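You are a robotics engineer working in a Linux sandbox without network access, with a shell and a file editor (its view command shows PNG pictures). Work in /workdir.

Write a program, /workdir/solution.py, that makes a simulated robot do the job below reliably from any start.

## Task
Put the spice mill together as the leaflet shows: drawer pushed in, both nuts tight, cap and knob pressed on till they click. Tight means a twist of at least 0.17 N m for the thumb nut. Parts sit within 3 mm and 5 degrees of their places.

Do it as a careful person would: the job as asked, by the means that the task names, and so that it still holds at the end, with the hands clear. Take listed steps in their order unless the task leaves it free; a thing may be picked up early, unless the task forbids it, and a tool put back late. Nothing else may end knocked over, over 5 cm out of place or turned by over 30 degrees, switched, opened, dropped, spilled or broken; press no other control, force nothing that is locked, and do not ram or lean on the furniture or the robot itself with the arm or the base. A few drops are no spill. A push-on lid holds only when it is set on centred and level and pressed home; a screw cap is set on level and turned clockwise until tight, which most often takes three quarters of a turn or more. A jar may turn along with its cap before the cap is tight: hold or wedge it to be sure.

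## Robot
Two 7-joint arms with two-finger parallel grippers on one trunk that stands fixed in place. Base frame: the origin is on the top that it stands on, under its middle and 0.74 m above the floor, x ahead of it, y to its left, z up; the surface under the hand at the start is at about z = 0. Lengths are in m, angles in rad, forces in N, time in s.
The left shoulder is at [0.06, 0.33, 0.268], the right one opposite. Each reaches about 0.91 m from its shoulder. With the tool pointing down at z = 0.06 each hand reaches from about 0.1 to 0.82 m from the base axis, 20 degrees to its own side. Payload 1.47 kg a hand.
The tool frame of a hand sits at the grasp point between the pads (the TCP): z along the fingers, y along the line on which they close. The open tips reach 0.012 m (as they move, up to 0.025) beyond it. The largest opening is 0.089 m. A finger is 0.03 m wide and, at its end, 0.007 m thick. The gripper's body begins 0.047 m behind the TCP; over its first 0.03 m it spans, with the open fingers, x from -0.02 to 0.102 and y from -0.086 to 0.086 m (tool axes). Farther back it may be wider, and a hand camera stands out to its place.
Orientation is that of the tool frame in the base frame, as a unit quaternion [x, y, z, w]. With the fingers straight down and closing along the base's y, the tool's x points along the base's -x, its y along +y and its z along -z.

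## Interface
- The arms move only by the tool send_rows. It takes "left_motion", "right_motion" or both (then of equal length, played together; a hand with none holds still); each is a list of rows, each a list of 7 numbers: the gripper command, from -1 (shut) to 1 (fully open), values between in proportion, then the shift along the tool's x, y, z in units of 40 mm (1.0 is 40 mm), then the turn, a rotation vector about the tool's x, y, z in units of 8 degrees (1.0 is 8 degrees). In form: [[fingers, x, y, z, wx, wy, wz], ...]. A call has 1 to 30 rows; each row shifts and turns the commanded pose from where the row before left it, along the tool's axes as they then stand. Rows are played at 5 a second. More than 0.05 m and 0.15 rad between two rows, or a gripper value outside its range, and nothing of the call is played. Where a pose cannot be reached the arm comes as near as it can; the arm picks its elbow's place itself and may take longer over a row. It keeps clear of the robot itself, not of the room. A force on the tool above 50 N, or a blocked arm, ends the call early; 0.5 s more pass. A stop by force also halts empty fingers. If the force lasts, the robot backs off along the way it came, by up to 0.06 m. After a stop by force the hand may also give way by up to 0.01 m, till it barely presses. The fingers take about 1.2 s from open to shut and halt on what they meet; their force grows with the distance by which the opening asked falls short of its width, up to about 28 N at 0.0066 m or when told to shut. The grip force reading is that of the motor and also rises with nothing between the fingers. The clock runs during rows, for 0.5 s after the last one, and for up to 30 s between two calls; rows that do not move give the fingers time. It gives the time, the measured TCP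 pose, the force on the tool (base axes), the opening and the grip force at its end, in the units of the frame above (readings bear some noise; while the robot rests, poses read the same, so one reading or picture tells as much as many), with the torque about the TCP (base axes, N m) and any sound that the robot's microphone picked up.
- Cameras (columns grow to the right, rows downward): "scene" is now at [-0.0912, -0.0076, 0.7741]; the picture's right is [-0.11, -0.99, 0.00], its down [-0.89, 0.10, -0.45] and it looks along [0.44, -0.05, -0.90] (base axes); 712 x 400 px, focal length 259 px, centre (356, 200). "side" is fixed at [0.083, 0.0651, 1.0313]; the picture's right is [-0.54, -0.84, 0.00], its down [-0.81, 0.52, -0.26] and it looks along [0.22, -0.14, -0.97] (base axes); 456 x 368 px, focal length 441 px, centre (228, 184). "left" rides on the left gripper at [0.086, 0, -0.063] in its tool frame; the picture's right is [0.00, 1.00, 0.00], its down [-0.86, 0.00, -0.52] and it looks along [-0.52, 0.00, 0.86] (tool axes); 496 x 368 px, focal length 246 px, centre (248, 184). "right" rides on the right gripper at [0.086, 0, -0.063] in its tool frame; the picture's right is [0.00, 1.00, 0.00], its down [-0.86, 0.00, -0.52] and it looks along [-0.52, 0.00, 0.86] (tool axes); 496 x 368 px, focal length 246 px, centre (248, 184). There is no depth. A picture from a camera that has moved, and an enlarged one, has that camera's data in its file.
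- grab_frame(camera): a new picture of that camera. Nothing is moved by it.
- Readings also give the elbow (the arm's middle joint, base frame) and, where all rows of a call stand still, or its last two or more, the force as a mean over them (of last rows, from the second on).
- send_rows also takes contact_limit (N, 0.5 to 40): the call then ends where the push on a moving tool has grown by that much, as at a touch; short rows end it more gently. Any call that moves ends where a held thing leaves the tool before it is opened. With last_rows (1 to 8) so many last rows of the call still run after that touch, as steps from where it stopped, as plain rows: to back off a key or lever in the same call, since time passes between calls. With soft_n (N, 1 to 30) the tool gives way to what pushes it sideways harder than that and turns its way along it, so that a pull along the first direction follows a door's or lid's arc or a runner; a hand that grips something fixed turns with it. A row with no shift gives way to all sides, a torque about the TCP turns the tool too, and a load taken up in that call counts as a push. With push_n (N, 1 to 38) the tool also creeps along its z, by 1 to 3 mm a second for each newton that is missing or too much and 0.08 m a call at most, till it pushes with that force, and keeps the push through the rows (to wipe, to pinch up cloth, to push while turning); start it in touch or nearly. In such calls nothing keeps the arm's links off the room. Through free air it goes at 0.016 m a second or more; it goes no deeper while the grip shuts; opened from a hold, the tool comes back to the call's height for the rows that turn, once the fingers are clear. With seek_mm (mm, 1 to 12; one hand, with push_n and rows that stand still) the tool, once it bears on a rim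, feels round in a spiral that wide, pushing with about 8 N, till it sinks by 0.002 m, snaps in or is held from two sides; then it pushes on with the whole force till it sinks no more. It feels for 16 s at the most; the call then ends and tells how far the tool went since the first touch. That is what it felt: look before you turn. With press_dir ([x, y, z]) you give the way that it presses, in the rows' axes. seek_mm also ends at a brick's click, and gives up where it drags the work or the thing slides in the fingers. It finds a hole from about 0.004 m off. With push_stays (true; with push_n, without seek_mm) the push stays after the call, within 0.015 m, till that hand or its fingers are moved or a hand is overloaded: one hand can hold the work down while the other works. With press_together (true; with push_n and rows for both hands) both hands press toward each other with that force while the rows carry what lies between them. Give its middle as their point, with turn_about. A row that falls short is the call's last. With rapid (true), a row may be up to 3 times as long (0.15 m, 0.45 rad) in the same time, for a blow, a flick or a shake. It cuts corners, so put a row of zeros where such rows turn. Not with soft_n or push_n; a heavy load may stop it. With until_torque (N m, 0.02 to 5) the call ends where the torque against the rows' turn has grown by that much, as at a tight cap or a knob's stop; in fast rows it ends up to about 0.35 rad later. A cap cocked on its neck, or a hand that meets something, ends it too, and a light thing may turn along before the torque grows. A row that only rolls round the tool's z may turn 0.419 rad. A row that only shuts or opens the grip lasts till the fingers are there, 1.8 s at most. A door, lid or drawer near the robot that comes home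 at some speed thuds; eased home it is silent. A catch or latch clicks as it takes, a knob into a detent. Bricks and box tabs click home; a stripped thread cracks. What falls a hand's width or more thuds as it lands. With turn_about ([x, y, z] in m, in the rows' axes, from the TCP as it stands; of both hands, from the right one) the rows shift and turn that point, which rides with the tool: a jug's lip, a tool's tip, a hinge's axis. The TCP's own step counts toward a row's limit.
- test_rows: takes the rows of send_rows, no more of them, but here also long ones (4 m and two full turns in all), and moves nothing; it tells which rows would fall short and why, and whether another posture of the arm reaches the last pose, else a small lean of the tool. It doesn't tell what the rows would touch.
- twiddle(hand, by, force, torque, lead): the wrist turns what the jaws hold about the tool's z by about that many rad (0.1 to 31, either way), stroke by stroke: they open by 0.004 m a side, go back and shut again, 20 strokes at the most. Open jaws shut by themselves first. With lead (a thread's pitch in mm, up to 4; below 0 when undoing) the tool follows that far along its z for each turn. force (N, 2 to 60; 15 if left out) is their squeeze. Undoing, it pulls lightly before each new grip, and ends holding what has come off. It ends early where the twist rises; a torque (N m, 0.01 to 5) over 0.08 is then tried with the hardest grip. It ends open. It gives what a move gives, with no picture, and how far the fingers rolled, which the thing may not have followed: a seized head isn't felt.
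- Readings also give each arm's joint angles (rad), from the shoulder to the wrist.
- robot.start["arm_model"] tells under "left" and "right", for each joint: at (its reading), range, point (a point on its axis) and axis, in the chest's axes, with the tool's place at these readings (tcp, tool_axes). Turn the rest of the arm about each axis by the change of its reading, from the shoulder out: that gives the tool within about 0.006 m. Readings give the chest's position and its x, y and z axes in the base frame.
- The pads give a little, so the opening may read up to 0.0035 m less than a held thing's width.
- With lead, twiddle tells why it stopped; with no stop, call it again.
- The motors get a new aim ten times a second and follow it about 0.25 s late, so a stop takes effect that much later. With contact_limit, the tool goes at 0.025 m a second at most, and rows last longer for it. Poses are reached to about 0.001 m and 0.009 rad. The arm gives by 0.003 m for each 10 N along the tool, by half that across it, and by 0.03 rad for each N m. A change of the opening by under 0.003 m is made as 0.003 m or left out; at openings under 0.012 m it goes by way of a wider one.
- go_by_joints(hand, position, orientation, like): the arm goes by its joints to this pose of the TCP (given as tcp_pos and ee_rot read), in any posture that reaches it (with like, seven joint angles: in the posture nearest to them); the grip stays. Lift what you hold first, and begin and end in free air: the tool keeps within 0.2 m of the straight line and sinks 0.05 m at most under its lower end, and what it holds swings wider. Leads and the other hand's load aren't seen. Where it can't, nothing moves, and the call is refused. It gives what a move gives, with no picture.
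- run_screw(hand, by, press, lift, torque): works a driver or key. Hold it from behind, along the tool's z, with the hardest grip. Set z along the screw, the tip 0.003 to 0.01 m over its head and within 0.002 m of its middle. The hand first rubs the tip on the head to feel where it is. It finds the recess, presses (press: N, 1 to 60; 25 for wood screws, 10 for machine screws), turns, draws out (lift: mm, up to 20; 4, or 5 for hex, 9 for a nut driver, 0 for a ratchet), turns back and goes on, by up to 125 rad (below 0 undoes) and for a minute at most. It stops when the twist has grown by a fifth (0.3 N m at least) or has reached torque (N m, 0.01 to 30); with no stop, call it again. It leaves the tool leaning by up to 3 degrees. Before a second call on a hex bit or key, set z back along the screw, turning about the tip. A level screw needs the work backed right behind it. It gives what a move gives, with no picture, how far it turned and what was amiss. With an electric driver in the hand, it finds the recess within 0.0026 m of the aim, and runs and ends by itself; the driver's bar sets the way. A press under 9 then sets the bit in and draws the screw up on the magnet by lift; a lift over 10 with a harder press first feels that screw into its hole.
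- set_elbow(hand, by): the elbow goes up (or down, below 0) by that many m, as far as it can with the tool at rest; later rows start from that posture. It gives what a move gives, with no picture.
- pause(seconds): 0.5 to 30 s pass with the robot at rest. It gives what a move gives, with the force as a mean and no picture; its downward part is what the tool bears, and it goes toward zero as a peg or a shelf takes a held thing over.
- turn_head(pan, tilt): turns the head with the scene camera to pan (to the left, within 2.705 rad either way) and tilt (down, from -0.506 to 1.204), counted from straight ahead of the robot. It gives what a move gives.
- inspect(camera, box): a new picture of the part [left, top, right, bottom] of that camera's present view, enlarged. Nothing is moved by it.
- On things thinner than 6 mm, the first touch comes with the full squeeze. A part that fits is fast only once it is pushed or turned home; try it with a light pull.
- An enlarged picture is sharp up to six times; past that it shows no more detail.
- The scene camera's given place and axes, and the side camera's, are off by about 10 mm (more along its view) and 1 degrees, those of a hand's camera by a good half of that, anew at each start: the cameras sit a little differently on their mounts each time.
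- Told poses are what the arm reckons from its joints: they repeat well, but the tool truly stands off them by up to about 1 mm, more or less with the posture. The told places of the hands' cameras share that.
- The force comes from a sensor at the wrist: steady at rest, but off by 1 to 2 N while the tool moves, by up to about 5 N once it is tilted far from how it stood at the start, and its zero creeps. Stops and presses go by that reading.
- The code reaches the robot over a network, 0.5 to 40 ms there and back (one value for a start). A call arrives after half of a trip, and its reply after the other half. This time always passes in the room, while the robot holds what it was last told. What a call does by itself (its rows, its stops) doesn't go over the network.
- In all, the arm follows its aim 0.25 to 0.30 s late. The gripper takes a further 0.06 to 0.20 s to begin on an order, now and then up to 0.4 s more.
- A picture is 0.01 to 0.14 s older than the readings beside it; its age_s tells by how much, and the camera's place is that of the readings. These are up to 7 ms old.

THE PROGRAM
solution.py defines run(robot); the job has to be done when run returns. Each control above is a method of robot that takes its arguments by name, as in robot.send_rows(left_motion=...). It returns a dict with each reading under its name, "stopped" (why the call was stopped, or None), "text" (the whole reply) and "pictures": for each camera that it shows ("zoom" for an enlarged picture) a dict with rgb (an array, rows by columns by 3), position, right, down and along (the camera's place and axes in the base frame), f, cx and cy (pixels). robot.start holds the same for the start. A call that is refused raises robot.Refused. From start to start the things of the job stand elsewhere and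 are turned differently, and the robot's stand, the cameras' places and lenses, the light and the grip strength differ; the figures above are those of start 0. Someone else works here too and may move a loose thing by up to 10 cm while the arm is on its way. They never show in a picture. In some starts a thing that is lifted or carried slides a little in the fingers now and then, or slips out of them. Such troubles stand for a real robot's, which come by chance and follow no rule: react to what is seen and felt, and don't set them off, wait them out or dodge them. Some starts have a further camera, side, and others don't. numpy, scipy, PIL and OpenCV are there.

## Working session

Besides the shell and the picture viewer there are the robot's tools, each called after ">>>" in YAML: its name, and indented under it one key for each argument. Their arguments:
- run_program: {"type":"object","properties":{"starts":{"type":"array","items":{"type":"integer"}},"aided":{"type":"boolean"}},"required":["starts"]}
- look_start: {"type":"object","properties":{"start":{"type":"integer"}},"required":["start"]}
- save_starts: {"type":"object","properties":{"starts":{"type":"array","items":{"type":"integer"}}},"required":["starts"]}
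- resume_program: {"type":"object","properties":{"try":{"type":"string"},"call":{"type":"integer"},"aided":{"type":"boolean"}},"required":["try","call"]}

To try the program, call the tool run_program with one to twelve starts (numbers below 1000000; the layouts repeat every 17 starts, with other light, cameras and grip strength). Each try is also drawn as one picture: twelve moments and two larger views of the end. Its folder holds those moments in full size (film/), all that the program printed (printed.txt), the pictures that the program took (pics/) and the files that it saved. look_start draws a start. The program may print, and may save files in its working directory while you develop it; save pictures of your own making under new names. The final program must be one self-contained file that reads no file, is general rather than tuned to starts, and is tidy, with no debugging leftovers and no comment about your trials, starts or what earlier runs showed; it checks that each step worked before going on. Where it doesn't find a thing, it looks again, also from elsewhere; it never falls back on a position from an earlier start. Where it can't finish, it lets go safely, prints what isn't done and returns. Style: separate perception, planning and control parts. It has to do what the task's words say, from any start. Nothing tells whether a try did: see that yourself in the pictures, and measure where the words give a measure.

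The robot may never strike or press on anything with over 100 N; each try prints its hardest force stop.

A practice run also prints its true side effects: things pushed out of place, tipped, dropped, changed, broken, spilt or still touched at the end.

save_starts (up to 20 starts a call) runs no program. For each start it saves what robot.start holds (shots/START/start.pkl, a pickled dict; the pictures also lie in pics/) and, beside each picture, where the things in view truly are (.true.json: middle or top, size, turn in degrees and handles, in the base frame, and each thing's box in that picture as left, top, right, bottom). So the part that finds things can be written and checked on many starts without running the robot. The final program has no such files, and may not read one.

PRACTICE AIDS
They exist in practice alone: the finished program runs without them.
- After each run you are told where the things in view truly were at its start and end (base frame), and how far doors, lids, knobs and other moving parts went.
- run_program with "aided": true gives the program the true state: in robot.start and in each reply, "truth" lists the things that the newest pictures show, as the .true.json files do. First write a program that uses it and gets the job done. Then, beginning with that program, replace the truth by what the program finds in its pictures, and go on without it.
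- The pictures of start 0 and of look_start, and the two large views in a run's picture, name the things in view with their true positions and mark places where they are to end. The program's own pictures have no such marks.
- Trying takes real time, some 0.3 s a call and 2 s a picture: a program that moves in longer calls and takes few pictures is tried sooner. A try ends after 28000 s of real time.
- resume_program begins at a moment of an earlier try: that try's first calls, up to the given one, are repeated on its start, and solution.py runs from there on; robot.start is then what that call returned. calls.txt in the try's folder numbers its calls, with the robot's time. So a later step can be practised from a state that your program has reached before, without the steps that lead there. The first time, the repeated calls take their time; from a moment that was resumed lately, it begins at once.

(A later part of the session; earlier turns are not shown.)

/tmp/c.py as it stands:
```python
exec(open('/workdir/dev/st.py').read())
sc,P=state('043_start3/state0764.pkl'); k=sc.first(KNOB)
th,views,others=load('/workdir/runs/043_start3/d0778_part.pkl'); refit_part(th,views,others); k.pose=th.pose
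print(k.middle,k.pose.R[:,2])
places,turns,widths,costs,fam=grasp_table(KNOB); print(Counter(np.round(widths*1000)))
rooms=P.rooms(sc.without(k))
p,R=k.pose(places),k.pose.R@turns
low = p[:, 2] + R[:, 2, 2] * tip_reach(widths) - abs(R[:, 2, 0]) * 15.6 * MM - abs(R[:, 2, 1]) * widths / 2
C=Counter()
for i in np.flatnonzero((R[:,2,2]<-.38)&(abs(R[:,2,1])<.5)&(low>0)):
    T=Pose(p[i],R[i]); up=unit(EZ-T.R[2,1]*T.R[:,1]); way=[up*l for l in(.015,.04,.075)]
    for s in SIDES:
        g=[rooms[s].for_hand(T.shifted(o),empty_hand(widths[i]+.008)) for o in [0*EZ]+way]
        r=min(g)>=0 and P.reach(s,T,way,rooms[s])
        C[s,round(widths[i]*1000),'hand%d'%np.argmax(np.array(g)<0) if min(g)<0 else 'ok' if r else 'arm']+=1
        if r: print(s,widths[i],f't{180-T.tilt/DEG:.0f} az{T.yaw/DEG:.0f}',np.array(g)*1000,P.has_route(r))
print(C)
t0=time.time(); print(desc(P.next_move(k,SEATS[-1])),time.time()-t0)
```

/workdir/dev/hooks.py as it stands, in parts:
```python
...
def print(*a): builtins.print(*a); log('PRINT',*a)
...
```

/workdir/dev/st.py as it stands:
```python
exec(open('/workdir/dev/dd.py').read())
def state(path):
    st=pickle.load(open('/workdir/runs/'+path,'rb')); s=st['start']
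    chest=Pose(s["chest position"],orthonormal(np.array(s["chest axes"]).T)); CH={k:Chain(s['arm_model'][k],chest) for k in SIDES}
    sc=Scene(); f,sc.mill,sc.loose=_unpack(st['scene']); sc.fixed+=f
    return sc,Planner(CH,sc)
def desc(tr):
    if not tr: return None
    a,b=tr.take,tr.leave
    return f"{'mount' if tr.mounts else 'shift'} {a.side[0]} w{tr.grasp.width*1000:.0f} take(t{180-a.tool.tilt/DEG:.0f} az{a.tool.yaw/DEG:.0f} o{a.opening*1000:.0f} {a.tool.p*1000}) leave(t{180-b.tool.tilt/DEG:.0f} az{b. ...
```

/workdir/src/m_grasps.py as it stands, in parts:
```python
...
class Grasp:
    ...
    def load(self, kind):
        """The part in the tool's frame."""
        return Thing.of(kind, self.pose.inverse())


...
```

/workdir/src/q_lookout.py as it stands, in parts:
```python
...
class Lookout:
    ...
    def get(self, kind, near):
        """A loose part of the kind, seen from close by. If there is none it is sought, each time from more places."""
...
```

```bash
cd /workdir && cat src/r_job.py
```

```text
# ======================================================================================
# The job
# ======================================================================================
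LEAD, TIGHT, TIGHT_ENOUGH = 1 * MM, 0.235, 0.195  # the nuts' thread, and their twists in N m
TRIES = 9


class Job:
    def __init__(self, robot):
        self.rig, self.scene = Rig(robot), Scene()
        self.planner = Planner({side: hand.chain for side, hand in self.rig.hands.items()}, self.scene)
        self.mover = Mover(self.rig, self.planner)
        self.lookout = Lookout(self.rig, self.mover)

    def steps(self):
        drawer, spindle, ring, hopper, first_nut, second_nut, wheel, crank, cap, knob = SEATS
        return [("look the table over", self.lookout.set_up),
                ("turn the case to face the robot", self.turn_case),
                ("put the drawer in", self.mount, drawer),
                ("push the drawer home", self.push_drawer, drawer),
                ("put the spindle in", self.mount, spindle),
                ("put the burr ring in", self.mount, ring),
                ("put the hopper on", self.mount, hopper),
                ("start the first nut", self.mount, first_nut),
                ("tighten the first nut", self.tighten, first_nut),
                ("start the second nut", self.mount, second_nut),
                ("tighten the second nut", self.tighten, second_nut),
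                ("put the setting wheel on", self.mount, wheel),
                ("put the crank on", self.mount_crank, crank),
                ("put the cap on", self.mount, cap),
                ("press the cap till it clicks", self.press_cap),
                ("put the knob on", self.mount, knob),
                ("press the knob till it clicks", self.pinch_knob)]

    def run(self):
        steps = self.steps()
        while steps and self.attempt(*steps[0]):
            steps.pop(0)
        self.stand_clear()
        print("Not done: " + "; ".join(step[0] for step in steps) if steps else "The spice mill is put together.")

    def attempt(self, name, step, *arguments):
        """Do a step; after a setback come clear and try again."""
        for tried in range(TRIES):
            try:
                if tried:
                    self.mover.come_clear()
                    self.lookout.take_stock()
                step(*arguments)
                self.planner.barred = []
                return True
            except Setback as setback:
                print(f"Trying to {name}: {setback}.")
        return False

    def stand_clear(self):
        for _ in range(3):
            try:
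                self.mover.come_clear()
                for hand in self.rig.hands.values():
                    self.mover.park(hand)
                    hand.set_opening(WIDEST)
                return
            except Setback as setback:
                print(f"Trying to stand clear: {setback}.")

    # ---- Getting hold of parts

    def take(self, thing, transfer):
        hand = self.mover.travel(transfer.take)
        self.lookout.confirm(hand, thing)
        self.mover.pick(hand, thing, transfer.grasp)
        return hand

    def carry(self, thing, transfer):
        self.take(thing, transfer)
        self.mover.put_down(transfer.leave)

    def shift(self, thing, sweep=()):
        """Lay a part on a free spot, upright if that can be done; tells whether there was a way."""
        planner = self.planner
        transfer = planner.at_a_pinch(lambda: planner.shifting(thing, True, sweep) or planner.shifting(thing, False, sweep))
        if transfer:
            self.carry(thing, transfer)
        return bool(transfer)

    def clear(self, sweep, keep=None, also_free=()):
        """Move loose parts out of a sweep."""
        for thing in self.planner.in_the_way(sweep, [thing for thing in self.scene.loose if thing is not keep]):
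            if self.lookout.examine(thing) and self.planner.in_the_way(sweep, [thing]):
                if not self.shift(thing, [*sweep, *also_free]):
                    raise Setback(f"the {thing.kind.name} is in the way and cannot be taken")

    def make_room(self, thing):
        """When there is no way to take a part: allow the stances that were ruled out, or move a neighbour off."""
        if self.planner.barred:
            self.planner.barred = []
            return
        for other in sorted(self.scene.loose, key=lambda other: norm(other.middle - thing.middle))[1:3]:
            if norm(other.middle - thing.middle) < 0.12 and self.lookout.examine(other) and self.shift(other):
                return
        raise Setback(f"there is no way to take the {thing.kind.name}")

    def fetch(self, seat):
        """Take up the part for a seat, with the way there cleared. Returns the hand and its stance at the seat."""
        for _ in range(6):
            thing = self.lookout.get(seat.kind, self.scene.place_of(seat).p)
            transfer = self.planner.next_move(thing, seat)
            if not transfer:
                self.make_room(thing)
            elif not transfer.mounts:
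                self.carry(thing, transfer)
            else:
                sweep = self.planner.sweep(transfer.leave, transfer.grasp.load(seat.kind))
                self.clear(sweep, thing, self.planner.sweep(transfer.take))
                return self.take(thing, transfer), transfer.leave
        raise Setback(f"the {seat.kind.name} cannot be brought to lie well")

    # ---- Putting parts on

    def present(self, hand, seat, stance):
        """Hold the load before its seat and look at both. Returns the tool's pose that sets it on."""
        for _ in range(3):
            self.mover.travel(stance)
            self.lookout.check_load(hand)
            self.lookout.check_mill(hand)
            tool = min((self.scene.place_of(seat) * level(seat.short, yaw) * hand.grasp.pose for yaw in seat.yaws),
                       key=lambda pose: norm(stance.tool.step_to(pose)[3:]))
            off = stance.tool.step_to(tool)
            if norm(off[:3]) < 7 * MM + norm(seat.short) * (seat.kind is not DRAWER) and norm(off[3:]) < 8 * DEG:
                return tool
            stance = self.planner.seating(seat, hand.side, hand.grasp, self.planner.rooms(self.scene.things)[hand.side])
        raise Setback(f"the {seat.kind.name} keeps sliding in the fingers")

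    def set_on(self, hand, seat, tool):
        way = self.scene.place_of(seat).R @ (seat.way - seat.short)
        out, mover = unit(way), self.mover
        if seat.kind is HOPPER:
            over_studs = tool.raised(22 * MM)
            led = self.scene.on_spindle(over_studs * hand.load.pose) * hand.load.pose.inverse()
            hand.creep(led.shifted(way - 22 * MM * EZ), 5 * MM)
            mover.work_in(hand, led, out, overrun=0)
            hand.feel(over_studs)
        else:
            hand.creep(tool.shifted(way), 5 * MM)
        if seat.kind is DRAWER:
            mover.work_in(hand, tool, out, limit=4, overrun=0)
        elif seat.kind is KNOB:
            mover.work_in(hand, tool, out, limit=2, overrun=0)
        elif seat.kind is NUT:
            mover.work_in(hand, tool, out, slack=6 * MM)
            self.start_thread(hand)
        else:
            mover.work_in(hand, tool, out)
        if seat.kind is CAP:
            self.rig.sounds = ""
            hand.feel(hand.pose.raised(-9 * MM), 16, 1.5 * MM)
            hand.nudge(4 * MM * EZ)

    def start_thread(self, hand):
        """Turn the nut on its stud under a light push, and pull to see that the thread has caught."""
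        axis, roll, first = hand.held.pose.p, min(hand.stance.roll, TWIST_LIMIT - hand.twist, 3.9), hand.aim.raised(-0.6 * MM)
        hand.follow([first.turned(-angle * EZ, axis).raised(-angle * LEAD / (2 * np.pi)) for angle in np.arange(0, roll, 0.13)])
        calm = hand.force[2]
        hand.nudge(2.5 * MM * EZ)
        if hand.force[2] > calm - 2.5:
            raise Setback("the nut's thread has not caught")
        hand.nudge(-2 * MM * EZ)

    def mount(self, seat):
        hand, stance = self.fetch(seat)
        for tries_left in (2, 1, 0):
            tool = self.present(hand, seat, stance)
            try:
                self.set_on(hand, seat, tool)
                break
            except Setback:
                if not hand.load or not tries_left:
                    raise
                stance = hand.stance
                self.mover.withdraw(hand)
        thing = self.mover.release(hand, self.scene.mill)
        if seat.kind is CAP and self.clicks():
            thing.pose = self.scene.place_of(seat)
        elif seat.kind not in (DRAWER, NUT):
            self.verify(thing, seat)

    def verify(self, thing, seat):
        """See that a part sits at its seat, or is ready to be pressed there. If not, it counts as loose again."""
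        bearer = SPINDLE if seat.kind in (RING, HOPPER, WHEEL, CRANK) else CRANK if seat.kind in (CAP, KNOB) else None
        short = norm(seat.short)
        for _ in range(2):
            share = self.lookout.inspect_mill(thing, *[other for other in self.scene.mill if other.kind is bearer])
            off = self.scene.place_of(seat).local(thing.pose.p)
            if share > 0.7 * SEEN and norm(off[:2]) < 3 * MM and off[2] < short + 2.5 * MM and thing.pose.tilt < 7 * DEG:
                thing.pose = thing.pose.raised(0 if short else -off[2])
                return
        self.scene.mill.remove(thing)
        self.scene.loose.append(thing)
        raise Setback(f"the {seat.kind.name} is not seen at its place")

    # ---- The steps that are more than putting on

    def turn_case(self):
        """Turn the case on the board if its front faces away, so that the drawer cannot go in."""
        for _ in range(3):
            if self.planner.drawer_can_go_in(self.scene.case.pose):
                return
            stance = self.lookout.required(self.planner.turning_case(), "way to turn the case")
            self.clear(stance.sweep)
            hand = self.mover.travel(stance)
            self.lookout.check_mill(hand)
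            self.mover.close_in(hand, self.scene.case.pose * stance.grasp.pose)
            self.mover.grip(hand, stance.grasp.width)
            self.lookout.mill_lost = True
            hand.nudge(5.5 * MM * EZ, 2 * MM)
            for tool, _ in stance.sweep[1:]:
                hand.follow(hand.line(Pose(np.r_[tool.p[:2], hand.aim.p[2]], tool.R), 5 * MM, 0.07))
            hand.feel(hand.pose.raised(-8 * MM), 12, 1.5 * MM)
            self.scene.move_mill(level(np.r_[(hand.pose * stance.grasp.pose.inverse()).p[:2], CASE.floor],
                                       (hand.pose * stance.grasp.pose.inverse()).yaw))
            hand.stance = Stance(hand.side, hand.pose, stance.way, hand.joints, stance.opening)
            self.mover.withdraw(hand)
            self.lookout.inspect_mill(self.scene.case)
            self.lookout.mill_lost = False
        raise Setback("the case does not come round")

    def push_drawer(self, seat):
        """Take the drawer by its knob, lift its front, which sinks while it stands out, and push it home."""
        drawer = self.scene.first(DRAWER)
        for _ in range(3):
            if self.lookout.inspect_mill(drawer) < 0.7 * SEEN:
                raise Setback("the drawer is not seen in the case")
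            place, knob = self.scene.place_of(seat), drawer.pose(DRAWER_KNOB)
            if norm(knob - place(DRAWER_KNOB)) < 2.2 * MM:
                return
            transfer = self.lookout.required(self.planner.pushing(knob), "way to the drawer")
            self.clear(self.planner.sweep(transfer.take) + self.planner.sweep(transfer.leave))
            hand, home, inward = self.mover.travel(transfer.take), transfer.leave.tool, place.R @ EY
            self.mover.close_in(hand, transfer.take.tool)
            self.mover.grip(hand, DRAWER_KNOB_WIDTH)
            hand.feel(home.shifted((hand.pose.p - home.p) @ inward * inward), 6, 3 * MM)
            hand.feel(home.shifted(-4 * MM * inward), 6, 4 * MM)
            hand.feel(home.shifted(3 * MM * inward), 4, 1.5 * MM)
            drawer.pose, hand.stance = place.shifted(hand.pose.p - home.p), transfer.leave
            self.mover.withdraw(hand)
        raise Setback("the drawer is not home")

    def tighten(self, seat):
        """Run the nut down stroke by stroke, then turn it on in small steps till it is tight."""
        nut = min((t for t in self.scene.mill if t.kind is NUT), key=lambda t: norm(t.pose.p - self.scene.place_of(seat).p))
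        stance = self.planner.screwing(seat, nut)
        hand, width = self.mover.travel(stance), HANDLES[NUT][0].width
        self.lookout.check_mill(hand)
        place = self.scene.place_of(seat)
        first = Pose(np.r_[place.p[:2], stance.tool.p[2]], stance.tool.R)
        self.mover.close_in(hand, first)
        begin, stroke = hand.twist, min(stance.roll, TWIST_LIMIT - hand.twist)
        for _ in range(int(8 * 2 * np.pi / stroke) + 1):
            self.mover.grip(hand, width)
            stopped = hand.roll(stroke, until_torque=0.1)
            hand.set_opening(stance.opening)
            hand.roll(begin - hand.twist)
            if stopped:
                break
        hand.move(first)
        nut.pose = place
        calm, twist = hand.torque[2], 0.0
        self.mover.grip(hand, width)
        for _ in range(10):
            hand.roll(8 * DEG, 4 * DEG)
            twist = max(twist, hand.torque[2] - calm)
            if twist > TIGHT:
                break
        self.mover.withdraw(hand)
        self.lookout.inspect_mill(nut)
        if twist < TIGHT_ENOUGH or nut.pose.p[2] - place.p[2] > 2.5 * MM:
            raise Setback("the nut is not tight")

    def square_spindle(self):
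        """Grip the spindle's square from one side after another till the fingers lie flat, and turn it in line."""
        spindle = self.scene.first(SPINDLE)
        yaws = self.scene.case.pose.yaw + np.arange(4) * np.pi / 2
        stance = self.planner.gripping(spindle.pose(SPINDLE_SQUARE - 2.5 * MM * EZ), 7 * MM, yaws, [spindle], [9 * MM])
        hand = self.mover.travel(stance)
        self.lookout.check_mill(hand)
        self.mover.close_in(hand, self.scene.on_spindle(stance.tool))
        step = -np.sign(hand.twist) * 28 * DEG
        for steps in range(5):
            hand.set_opening(0)
            if hand.opening < 7.8 * MM:
                hand.roll(-steps * step, 0.2)
                break
            hand.set_opening(stance.opening)
            hand.roll(step)
        self.mover.withdraw(hand)

    def mount_crank(self, seat):
        self.square_spindle()
        self.mount(seat)

    def clicks(self):
        return self.rig.sounds.count("snap") - self.rig.sounds.count("pop")

    def press_cap(self, clicks=1):
        """Press on the cap with shut fingers, unless it has clicked."""
        if self.clicks() < clicks:
            cap = self.scene.first(CAP)
            stance = self.planner.gripping(cap.pose(18 * MM * EZ), 0, CLOCK, [cap], [0])
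            hand = self.mover.travel(stance)
            self.mover.close_in(hand, stance.tool)
            hand.feel(stance.tool.raised(-15 * MM), 27, 1.5 * MM)
            self.mover.withdraw(hand)
        if self.clicks() < clicks:
            raise Setback("the cap has not clicked")

    def pinch_knob(self):
        """Squeeze the knob onto the crank, which could not bear a push from above, and turn the crank to its place."""
        crank, knob, case = self.scene.first(CRANK), self.scene.first(KNOB), self.scene.case
        stance = self.planner.pinching(crank, knob)
        hand = self.mover.travel(stance)
        self.mover.close_in(hand, stance.tool)
        self.mover.grip(hand, KNOB_STACK)
        off = wrap(case.pose.yaw - crank.pose.yaw) * EZ
        if norm(off) > DEG:
            hand.follow(hand.line(hand.aim.turned(off, crank.pose.p), 3 * MM))
            crank.pose = crank.pose.turned(off)
        knob.pose = self.scene.place_of(SEATS[-1])
        self.mover.withdraw(hand)
        self.lookout.inspect_mill(crank, knob)
        if "pop" in self.rig.sounds:
            self.press_cap(2)
        if self.clicks() < 2:
            raise Setback("the knob has not clicked")
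        if abs(wrap(case.pose.yaw - crank.pose.yaw)) > 3 * DEG:
            raise Setback("the crank does not point along the case")


def run(robot):
    Job(robot).run()
```

```bash
cd /workdir && cat src/q_lookout.py; time python3 /tmp/c.py
```

```text
# ======================================================================================
# Control: looking
# ======================================================================================
SEEN = 0.4  # the agreement from which a thing counts as seen
HEAD_TILT = 1.12


class Lookout:
    """Takes the cameras where they are needed, and keeps the scene up to date."""

    def __init__(self, rig, mover):
        self.rig, self.mover, self.planner, self.scene = rig, mover, mover.planner, mover.scene
        self.mill_lost, self.set_ups, self.is_set_up = False, 0, False

    def overview(self, overlooks):
        """Wide views of the table: the head's, then the hands'."""
        for hand in self.rig.hands.values():
            self.mover.park(hand)
        views = [self.rig.head_view(HEAD_TILT)]
        for side, overlook in itertools.product(SIDES, overlooks):
            self.mover.travel(self.planner.in_the_open(side, *overlook))
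            views.append(self.rig.wide_view(side))
        return views

    def hand_at_viewpoint(self, thing, earlier, sides):
        """Bring a hand to where it sees the thing; a viewpoint that it does not get to is ruled out by the mover."""
        for _ in range(4):
            with contextlib.suppress(NoWay):
                return self.mover.travel(self.planner.viewpoint(thing, earlier, sides))
        return None

    def close_views(self, thing, margin, sides=(SIDES, SIDES), shown=None):
        views = []
        for choice in sides:
            if hand := self.hand_at_viewpoint(thing, [view.pose.p for view in views], choice):
                views.append(hand.look((shown or thing).corners, margin))
        if not views:
            raise NoWay(f"no camera can get near the {thing.kind.name}")
        return views

    def calibrate(self, hand):
        """Learn how the hand's camera sits, from its own fingers."""
        before, tries = dict(vars(hand.camera)), []
        for stance in filter(None, (self.planner.over_board(hand.side, along) for along in (0.2, 0.11, 0.27))):
            self.mover.travel(stance)
            sightings = []
            for opening in (55 * MM, 20 * MM):
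                hand.set_opening(opening)
                fingers = Thing.of(Kind("fingers", finger_mesh(hand.opening), (0, 0, 0), 15), hand.pose)
                view = hand.look(fingers.corners, 3 * MM)
                view.body = []
                sightings.append((fingers, view))
            vars(hand.camera).update(before)
            tries.append((calibrate_on_fingers(hand.camera, sightings), dict(vars(hand.camera))))
            if tries[-1][0] > 0.72:
                break
        vars(hand.camera).update(max(tries, key=lambda entry: entry[0], default=(0, before))[1])

    def set_up(self):
        """Find what stands on the table, and correct the cameras by it."""
        scene, hands = self.scene, list(self.rig.hands.values())
        scene.__init__()
        for camera in [self.rig.head] + [hand.camera for hand in hands]:
            camera.__init__(*camera.doubt[::3])
        self.set_ups += 1
        head, *views = wide = self.overview(OVERLOOKS[:self.set_ups])
        frame = list(scene.fixed)
        board = self.required(find_level(CUTTING_BOARD, views, frame), "board")
        balance_colours(wide, board, frame)
        scene.fixed.append(board)
        for hand in hands[::-1]:
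            self.calibrate(hand)
        case = self.required(find_level(CASE, views, scene.things), "case")
        scene.mill.append(case)
        board.pose = self.required(find_level(CUTTING_BOARD, views, frame + [case], [board.middle]), "board").pose
        aim_camera(head, [case, board], frame)
        scene.fixed += filter(None, find_surroundings(board, wide, scene.things))

        close = self.close_views(case, 15 * MM, [["left"], ["left"], ["right"], ["right"]])
        doubt = level_doubt(0.01, 0.05)
        adjust([(case, close + views, doubt, 0.6 * MM), (board, views, doubt, 0.6 * MM)], scene.things, 8 * MM,
               [hand.camera for hand in hands])
        face_case(case, close, scene.without(case))
        self.required(agreement(case, close, scene.things)[0] > SEEN, "case")
        adjust([(thing, [head], np.repeat([0.3 * MM, 0.001], 3), 0.3 * MM) for thing in (case, board)], scene.things,
               6 * MM, [self.rig.head])
        adjust([(thing, wide, doubt, 0.5 * MM) for thing in scene.fixed[len(frame):]], scene.things, 6 * MM)
        self.find_parts(wide)
        self.is_set_up = True
        if scene.missing():
            self.review(2)

    @staticmethod
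    def required(found, name):
        if not found:
            raise Setback(f"the {name} was not found")
        return found

    def find_parts(self, views, thorough=False, barred=()):
        """Look in the views for the parts that are not accounted for, but not where the barred ones seemed to be."""
        for kind in sorted(self.scene.missing(), key=SEARCH_ORDER.index):
            thing = find_part(kind, views, self.scene.things, thorough, barred)
            if thing and agreement(thing, views, self.scene.things)[0] > 0.3:
                self.scene.loose.append(thing)

    def take_stock(self):
        """Look the table over again, and from more places if a part is missing."""
        if self.is_set_up:
            self.review(1)
            if self.scene.missing():
                self.review(2)

    def review(self, places, barred=()):
        """Look from so many places with each hand: follow the mill, forget what is gone, find what is missing."""
        scene, views = self.scene, self.overview(OVERLOOKS[:places])
        mill = scene.whole_mill()
        adjust([(mill, views, level_doubt(5 * MM, 0.05), 0.5 * MM)], scene.fixed, 6 * MM)
        if self.mill_lost or agreement(mill, views, scene.fixed + scene.loose)[0] < SEEN:
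            mill = self.required(find_level(mill.kind, views, scene.fixed), "mill")
            face_case(mill, views, scene.fixed)
            scene.move_mill(mill.pose)
            self.mill_lost = False
        shares = [agreement(thing, views, scene.things) for thing in scene.loose]
        scene.loose = [thing for thing, (share, length) in zip(scene.loose, shares) if share > SEEN or length < 0.02]
        self.find_parts(views, places > 1, barred)

    def examine(self, thing):
        """Fit a loose part from close by; forget it if it is not there."""
        try:
            share = refit_part(thing, self.close_views(thing, 12 * MM + 0.5 * thing.kind.radius), self.scene.without(thing))
        except NoWay:
            share = 0.0
        if share < SEEN:
            self.scene.loose.remove(thing)
        return share >= SEEN

    def get(self, kind, near):
        """A loose part of the kind, seen from close by. If there is none it is sought, each time from more places."""
        barred = []
        for search in range(5):
            if search:
                self.review(search, barred if search < 4 else ())
            for thing in sorted((t for t in self.scene.loose if t.kind is kind), key=lambda t: norm(t.middle - near)):
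                seeming = copy.copy(thing)
                if self.examine(thing):
                    return thing
                barred.append(seeming)
        raise Setback(f"the {kind.name} was not found")

    def confirm(self, hand, thing):
        """See from the hand that is about to take a part that it is still there, and just where."""
        view, others, before = hand.look(thing.corners, 10 * MM), self.scene.without(thing), thing.pose
        is_level = abs(before.R[2, 2]) > 0.9999
        doubt = level_doubt(MM, 0.02) if is_level else doubt_about(thing, thing.middle, [0.7 * MM] * 3, [0.02] * 3)
        adjust([(thing, [view], doubt, 0.2 * MM)], others, 2 * MM)
        share, length = agreement(thing, [view], others)
        if share < 0.55 * SEEN and length > 0.02:
            self.scene.loose.remove(thing)
            raise Setback(f"the {thing.kind.name} is no longer where it was")

    def check_load(self, hand):
        """See how the part lies in the fingers."""
        held = hand.held
        if refit_load(held, hand.pose, hand.look(held.corners, 8 * MM), self.scene.things) < 0.7 * SEEN:
            raise Setback(f"the {held.kind.name} does not lie well in the fingers")
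        hand.load = Thing.of(held.kind, hand.pose.inverse() * held.pose)

    def follow_mill(self, mill, views, others):
        if refit_mill(mill, views, self.scene.fixed + self.scene.loose + others) < SEEN:
            self.mill_lost = True
            raise Setback("the mill is no longer where it was")
        self.scene.move_mill(mill.pose)

    def check_mill(self, hand):
        """See from this hand just where the mill stands, if enough of it is in sight."""
        mill, held = self.scene.whole_mill(), [hand.held] if hand.load else []
        view = hand.look(mill.corners, 0)
        if agreement(mill, [view], self.scene.fixed + self.scene.loose + held)[1] > 0.25:
            self.follow_mill(mill, [view], held)

    def inspect_mill(self, *parts):
        """Fit parts of the mill anew, against the rest of it. Returns the agreement of the first."""
        scene, rest = self.scene, self.scene.whole_mill(but=parts[0])
        views = self.close_views(parts[0], 0, shown=scene.whole_mill())
        apart = [] if parts[0] is scene.case else [parts[0]]
        self.follow_mill(rest, views, apart)
        for view in views:
            steady(view, rest, scene.fixed + scene.loose + apart)
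        for thing in parts:
            if thing.kind is DRAWER:
                refit_drawer(thing, scene.case, views, scene.without(thing))
            elif thing.kind is SPINDLE:
                adjust([(thing, views, np.r_[[0.2 * MM] * 3, 0.03, 0.03, 1e-3], 0.15 * MM)], scene.things, 4 * MM)
            elif thing.kind is not CASE:
                adjust([(thing, views, doubt_about(thing, thing.middle, [2 * MM] * 3, [0.04] * 3), 0.15 * MM)],
                       scene.things, 4 * MM)
        return agreement(parts[0], views, scene.things)[0]
[0.1 0.2 0. ] [ 1.  -0.   0.2]
Counter({np.float64(30.0): 22800, np.float64(20.0): 8112, np.float64(40.0): 2920})
Counter({('left', 30, 'hand0'): 1338, ('right', 30, 'hand0'): 1338, ('right', 40, 'hand0'): 379, ('left', 40, 'hand0'): 367, ('left', 20, 'hand0'): 179, ('right', 20, 'hand0'): 179, ('left', 40, 'arm'): 15, ('right', 40, 'hand1'): 7, ('left', 40, 'hand3'): 2, ('left', 40, 'hand2'): 2})
None 5.485520839691162
real	0m13.309s
user	0m13.144s
sys	0m0.152s
```

```bash
cd /workdir && ls shots | tr '\n' ' '; python3 - <<'E'
import json,glob
for s in sorted(map(int,[p.split('/')[-1] for p in glob.glob('shots/*')])):
    seen={}
    for f in glob.glob(f'shots/{s}/pics/*.true.json')+glob.glob(f'shots/{s}/*.true.json'):
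        d=json.load(open(f))
        L=d if isinstance(d,list) else d.get('things',d)
        for t in L:
            seen[t['name']]=t
    out=[]
    for n,t in seen.items():
        p=t.get('middle') or t.get('top')
        if any(w in n for w in('knob','cap','nut','ring','spindle','wheel','crank','hopper','drawer')) and p[0]<0.16: out.append(f"{n}:{[round(x*1000) for x in p]}")
    print(s,out)
E
dev/L 043_start3 "put the knob on" 200 | head -40
```

```text
0 1 10 11 12 13 14 15 16 2 3 4 5 6 7 8 9 [764 1176] STEP put the knob on cpu 160
[778 1190] examine knob 0.75 at [80.7 243.4 14.2] E[-1.3 -0.6 1.2] tilt 78.9/80 merit 27 1.1s
[778 1190] plan mount w30 take(r t50 az-164 o46 [98.5 237.9 34.8]) leave(r t29 az46 o42 [391. -50.3 194.4]) c3.8 5.2s
[783 1204] TEST 22 right hand would fall short: row 21, 22 (row 21: the arm would meet the robot's body; short by 0.014 m and 0.0 rad; no clear posture reaches the last pose from here)
[784 1204] TEST 22 right hand would fall short: row 18, 19, 20, 21, 22 (row 18: the arm would meet the other arm; short by 0.022 m and 0.052 rad; no clear posture reaches the last pose from here)
[785 1204] TEST 21 right hand would fall short: row 20, 21 (row 20: the arm would meet the robot's body; short by 0.014 m and 0.0 rad; no clear posture reaches the last pose from here)
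[786 1204] TEST 21 right hand would fall short: row 17, 18, 19, 20, 21 (row 17: the arm would meet the other arm; short by 0.019 m and 0.035 rad; no clear posture reaches the last pose from here)
[786 1204] NOROUTE right [-0.23, -0.72, -0.27, 2.18, -0.18, 1.66, -0.45] -> [1.21, 0.54, -0.02, 1.82, 0.97, 1.19, -2.63] r t50 az-164 o46 [98.5 237.9 34.8]
[787 1204] TEST 22 right hand would fall short: row 21, 22 (row 21: the arm would meet the robot's body; short by 0.014 m and 0.0 rad; no clear posture reaches the last pose from here)
[788 1204] TEST 22 right hand would fall short: row 18, 19, 20, 21, 22 (row 18: the arm would meet the other arm; short by 0.022 m and 0.052 rad; no clear posture reaches the last pose from here)
[789 1204] TEST 21 right hand would fall short: row 20, 21 (row 20: the arm would meet the robot's body; short by 0.014 m and 0.0 rad; no clear posture reaches the last pose from here)
[790 1204] TEST 21 right hand would fall short: row 17, 18, 19, 20, 21 (row 17: the arm would meet the other arm; short by 0.019 m and 0.035 rad; no clear posture reaches the last pose from here)
[790 1204] NOROUTE right [-0.23, -0.72, -0.27, 2.18, -0.18, 1.66, -0.45] -> [1.21, 0.54, -0.02, 1.82, 0.97, 1.19, -2.63] r t50 az-164 o46 [98.5 237.9 34.8]
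[790 1204] PRINT Trying to put the knob on: there is no free way for the arm.
[831 1234] examine knob 0.75 at [80.7 242.7 14.9] E[-1.3 -1.3 1.9] tilt 79.4/80 merit 27 1.1s
[831 1234] plan mount w30 take(l t51 az-164 o46 [98.7 237.3 35.3]) leave(l t30 az31 o42 [393.8 -53.9 194.3]) c4.1 1.6s
[832 1234] TEST 18 left hand would fall short: row 18 (row 18: the arm would meet the robot's body; short by 0.012 m and 0.0 rad; no clear posture reaches the last pose from here; it does with the too
[833 1234] TEST 18 left hand would fall short: row 18 (row 18: the arm would meet the robot's body; short by 0.012 m and 0.0 rad; no clear posture reaches the last pose from here; it does with the too
[834 1234] TEST 19 left hand would fall short: row 19 (row 19: the arm would meet the robot's body; short by 0.011 m and 0.0 rad; no clear posture reaches the last pose from here; it does with the too
[835 1234] TEST 20 left hand would fall short: row 20 (row 20: the arm would meet the robot's body; short by 0.012 m and 0.0 rad; no clear posture reaches the last pose from here; it does with the too
[836 1234] TEST 21 left hand would fall short: row 21 (row 21: the arm would meet the robot's body; short by 0.011 m and 0.0 rad; no clear posture reaches the last pose from here; it does with the too
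[836 1234] NOROUTE left [1.51, -1.06, 0.16, 2.93, 0.06, 1.46, -0.39] -> [0.6, -0.28, 0.02, 2.84, 0.3, 1.44, -2.6] l t51 az-164 o46 [98.7 237.3 35.3]
[841 1245] TEST 18 left hand would fall short: row 18 (row 18: the arm would meet the robot's body; short by 0.012 m and 0.0 rad; no clear posture reaches the last pose from here; it does with the too
[842 1245] TEST 23 left hand would fall short: row 23 (row 23: the arm would meet the robot's body; short by 0.012 m and 0.0 rad; no clear posture reaches the last pose from here; it does with the too
[843 1245] TEST 23 left hand would fall short: row 23 (row 23: the arm would meet the robot's body; short by 0.012 m and 0.0 rad; no clear posture reaches the last pose from here; it does with the too
[844 1245] TEST 21 left hand would fall short: row 21 (row 21: the arm would meet the robot's body; short by 0.012 m and 0.0 rad; no clear posture reaches the last pose from here; it does with the too
[845 1245] TEST 19 left hand would fall short: row 19 (row 19: the arm would meet the robot's body; short by 0.012 m and 0.0 rad; no clear posture reaches the last pose from here; it does with the too
[845 1245] NOROUTE left [-0.28, -0.71, -0.24, 2.19, -0.16, 1.65, -0.48] -> [0.6, -0.28, 0.02, 2.84, 0.3, 1.44, -2.6] l t51 az-164 o46 [98.7 237.3 35.3]
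[845 1245] PRINT Trying to put the knob on: there is no free way for the arm.
[886 1275] examine knob 0.76 at [80.6 243.3 14.4] E[-1.4 -0.7 1.4] tilt 79.2/80 merit 27 1.0s
[886 1275] plan None 13.0s
[897 1298] examine knob 0.76 at [80.6 243.1 14.4] E[-1.4 -0.9 1.4] tilt 78.9/80 merit 27 1.0s
[897 1298] plan mount w30 take(r t50 az-164 o46 [98.4 237.7 35.]) leave(r t29 az46 o42 [391. -50.3 194.4]) c3.8 3.0s
[902 1309] TEST 22 right hand would fall short: row 21, 22 (row 21: the arm would meet the robot's body; short by 0.011 m and 0.0 rad; no clear posture reaches the last pose from here)
[903 1309] TEST 22 right hand would fall short: row 18, 21, 22 (row 18: the arm would meet the other arm; short by 0.026 m and 0.07 rad; no clear posture reaches the last pose from here)
[904 1309] TEST 20 right hand would fall short: row 19, 20 (row 19: the arm would meet the robot's body; short by 0.012 m and 0.0 rad; no clear posture reaches the last pose from here)
[905 1309] TEST 21 right hand would fall short: row 17, 20, 21 (row 17: the arm would meet the other arm; short by 0.021 m and 0.035 rad; no clear posture reaches the last pose from here)
[905 1309] NOROUTE right [-0.21, -0.72, -0.28, 2.18, -0.19, 1.66, -0.44] -> [1.21, 0.54, -0.02, 1.82, 0.96, 1.2, -2.63] r t50 az-164 o46 [98.4 237.7 35.]
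[906 1309] TEST 22 right hand would fall short: row 21, 22 (row 21: the arm would meet the robot's body; short by 0.011 m and 0.0 rad; no clear posture reaches the last pose from here)
[907 1309] TEST 22 right hand would fall short: row 18, 21, 22 (row 18: the arm would meet the other arm; short by 0.026 m and 0.07 rad; no clear posture reaches the last pose from here)Traceback (most recent call last):
  File "<stdin>", line 12, in <module>
TypeError: 'NoneType' object is not subscriptable
```

```bash
cd /workdir && python3 - <<'E'
import json,glob
for s in sorted(map(int,[p.split('/')[-1] for p in glob.glob('shots/*')])):
    seen={}
    for f in glob.glob(f'shots/{s}/pics/*.true.json')+glob.glob(f'shots/{s}/*.true.json'):
        d=json.load(open(f))
        L=d if isinstance(d,list) else d.get('things',d)
        for t in L:
            seen[t['name']]=t
    out=[]
    for n,t in seen.items():
        p=t.get('middle') or t.get('top')
        if p and any(w in n for w in('knob','cap','nut','ring','spindle','wheel','crank','hopper','drawer')) and (p[0]<0.2 or 'knob' in n): out.append(f"{n}:{[round(x*1000) for x in p]}")
    print(s,out)
E
grep -n "knob" runs/043_start3/printed.txt | head -20 | cut -c1-220
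```

```text
0 []
1 []
2 []
3 []
4 []
5 []
6 []
7 []
8 []
9 []
10 []
11 []
12 []
13 []
14 []
15 []
16 []
2:Trying to put the knob on: there is no free way for the arm.
3:Trying to put the knob on: there is no free way for the arm.
4:Trying to put the knob on: there is no free way for the arm.
5:Trying to put the knob on: there is no free way for the arm.
6:Not done: put the knob on; press the knob till it clicks
```

```bash
cd /workdir && ls shots/3 shots/3/pics; python3 -c "
import json
d=json.load(open('shots/3/pics/000_scene.true.json'));print(json.dumps(d)[:2500])"; dev/L 043_start3 "" 200 | grep -i knob | head
```

```text
shots/3:
pics
start.pkl

shots/3/pics:
000_left.json
000_left.png
000_left.true.json
000_right.json
000_right.png
000_right.true.json
000_scene.json
000_scene.png
000_scene.true.json
000_side.json
000_side.png
000_side.true.json
{"time_s": 0.0, "things": [{"name": "spice mill case", "centre": [0.38, 0.02, 0.058], "size": [0.18, 0.12, 0.091], "yaw": -90.0, "tilt": 0, "foot_top_z": [0.012, 0.103], "box": [293, 132, 354, 182]}, {"name": "mill drawer", "centre": [0.223, -0.314, 0.033], "size": [0.094, 0.126, 0.042], "yaw": -117.0, "tilt": 11, "foot_top_z": [-0.002, 0.067], "handles": [[0.17, -0.289, 0.038]], "box": [416, 164, 449, 203]}, {"name": "cone spindle", "centre": [0.461, 0.231, 0.067], "size": [0.034, 0.034, 0.109], "yaw": -165.0, "tilt": 0, "foot_top_z": [0.012, 0.121], "box": [250, 133, 267, 156]}, {"name": "burr ring", "centre": [0.386, 0.372, 0.024], "size": [0.056, 0.056, 0.025], "yaw": 17.0, "tilt": 63, "foot_top_z": [-0.016, 0.063], "box": [216, 168, 225, 185]}, {"name": "mill hopper", "centre": [0.193, 0.147, 0.038], "size": [0.173, 0.074, 0.052], "yaw": -180.0, "tilt": 0, "foot_top_z": [0.012, 0.064], "box": [278, 195, 304, 247]}, {"name":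 "setting wheel", "centre": [0.46, 0.158, 0.016], "size": [0.034, 0.034, 0.008], "yaw": 151.0, "tilt": 0, "foot_top_z": [0.012, 0.02], "box": [278, 145, 288, 154]}, {"name": "mill crank", "centre": [0.429, -0.258, 0.025], "size": [0.102, 0.022, 0.026], "yaw": -77.0, "tilt": 0, "foot_top_z": [0.012, 0.038], "box": [387, 130, 413, 146]}, {"name": "thumb nut", "centre": [0.359, -0.17, 0.023], "size": [0.024, 0.024, 0.022], "yaw": 3.0, "tilt": 0, "foot_top_z": [0.012, 0.034], "box": [377, 153, 384, 162]}, {"name": "thumb nut", "centre": [0.283, 0.046, 0.023], "size": [0.024, 0.024, 0.022], "yaw": 28.0, "tilt": 0, "foot_top_z": [0.012, 0.034], "box": [317, 183, 325, 192]}, {"name": "spindle cap", "centre": [0.249, -0.019, 0.02], "size": [0.02, 0.02, 0.016], "yaw": -6.0, "tilt": 0, "foot_top_z": [0.012, 0.028], "box": [339, 191, 346, 198]}, {"name": "crank knob", "centre": [0.082, 0.244, 0.013], "size": [0.03, 0.03, 0.04], "yaw": 93.0, "tilt": 80, "foot_top_z": [-0.01, 0.037], "box": [258, 254, 269, 268]}, {"name": "spice mill board", "centre": [0.33, 0.02, 0.011], "size": [0.66, 0.28, 0.022], "yaw": -90.0, "tilt": 0, "foot_top_z": [0.0, 0.022], "box": [228, 129, 428, 233]}, {"name": "spice mill leaflet", "centre": [0.61, 0.021, 0.133], "size": [0.42, 0.193, 0.265], "yaw": -91.0, "tilt": 0, "foot_top_z": [0.0, 0.265], "box": [231, 30, 376, 142]}]}
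[764 1176] STEP put the knob on cpu 160
[778 1190] examine knob 0.75 at [80.7 243.4 14.2] E[-1.3 -0.6 1.2] tilt 78.9/80 merit 27 1.1s
[790 1204] PRINT Trying to put the knob on: there is no free way for the arm.
[831 1234] examine knob 0.75 at [80.7 242.7 14.9] E[-1.3 -1.3 1.9] tilt 79.4/80 merit 27 1.1s
[845 1245] PRINT Trying to put the knob on: there is no free way for the arm.
[886 1275] examine knob 0.76 at [80.6 243.3 14.4] E[-1.4 -0.7 1.4] tilt 79.2/80 merit 27 1.0s
[897 1298] examine knob 0.76 at [80.6 243.1 14.4] E[-1.4 -0.9 1.4] tilt 78.9/80 merit 27 1.0s
[909 1309] PRINT Trying to put the knob on: there is no free way for the arm.
[950 1342] examine knob 0.77 at [80.6 242.9 14.6] E[-1.4 -1.1 1.6] tilt 79.2/80 merit 27 1.1s
[964 1352] PRINT Trying to put the knob on: there is no free way for the arm.
```

```bash
cd /workdir && ls dev; cat dev/probe*.py | head -80; grep -a "TEST" runs/043_start3/log.txt 2>/dev/null | sed -n '10,11p'; ls runs/043_start3 | grep -v "^[dv][0-9]" | head -30; ls runs/043_start3 | grep "v07[7]"
```

```text
L
a.txt
b.txt
base0.py
base1.py
boot
boot.pkl
boot.py
build.py
col.pkl
col.py
colS.pkl
common.py
corr.pkl
corr_007_start0.pkl
corr_007_start17.pkl
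dd.py
dims.py
e1.py
e10.py
e11.py
e2.py
e3.py
e4.py
e5.py
e6.py
e7.py
e8.py
e9.py
ed.py
exp1.py
exp2.py
exp3.py
exp4.py
exp5.py
exp6.py
exp7.py
exp8.py
exp9.py
fitcase.py
fitdims.py
fitfing.py
fitparts.py
hand0.py
hooks.py
loads.py
maps.py
mk.sh
mont.py
p.prof
par.sh
parts.py
plan.py
st.py
surv.py
t.py
t2.py
vis.py
why.py
[833 1234]   TEST 18 left hand would fall short: row 18 (row 18: the arm would meet the robot's body; short by 0.012 m and 0.0 rad; no clear posture reaches the last pose from here; it does with the tool turned by [0.0, 0.262, 0.07] rad about the base axes)
[834 1234]   TEST 19 left hand would fall short: row 19 (row 19: the arm would meet the robot's body; short by 0.011 m and 0.0 rad; no clear posture reaches the last pose from here; it does with the tool turned by [0.0, 0.262, 0.07] rad about the base axes)
calls.txt
film
film.png
log.txt
pics
printed.txt
solution.py
state0000.pkl
state0100.pkl
state0209.pkl
state0243.pkl
state0286.pkl
state0331.pkl
state0383.pkl
state0421.pkl
state0478.pkl
state0515.pkl
state0571.pkl
state0669.pkl
state0729.pkl
state0764.pkl
v0778_1_examineknob.jpg
v0778_2_examineknob.jpgcat: 'dev/probe*.py': No such file or directory
```

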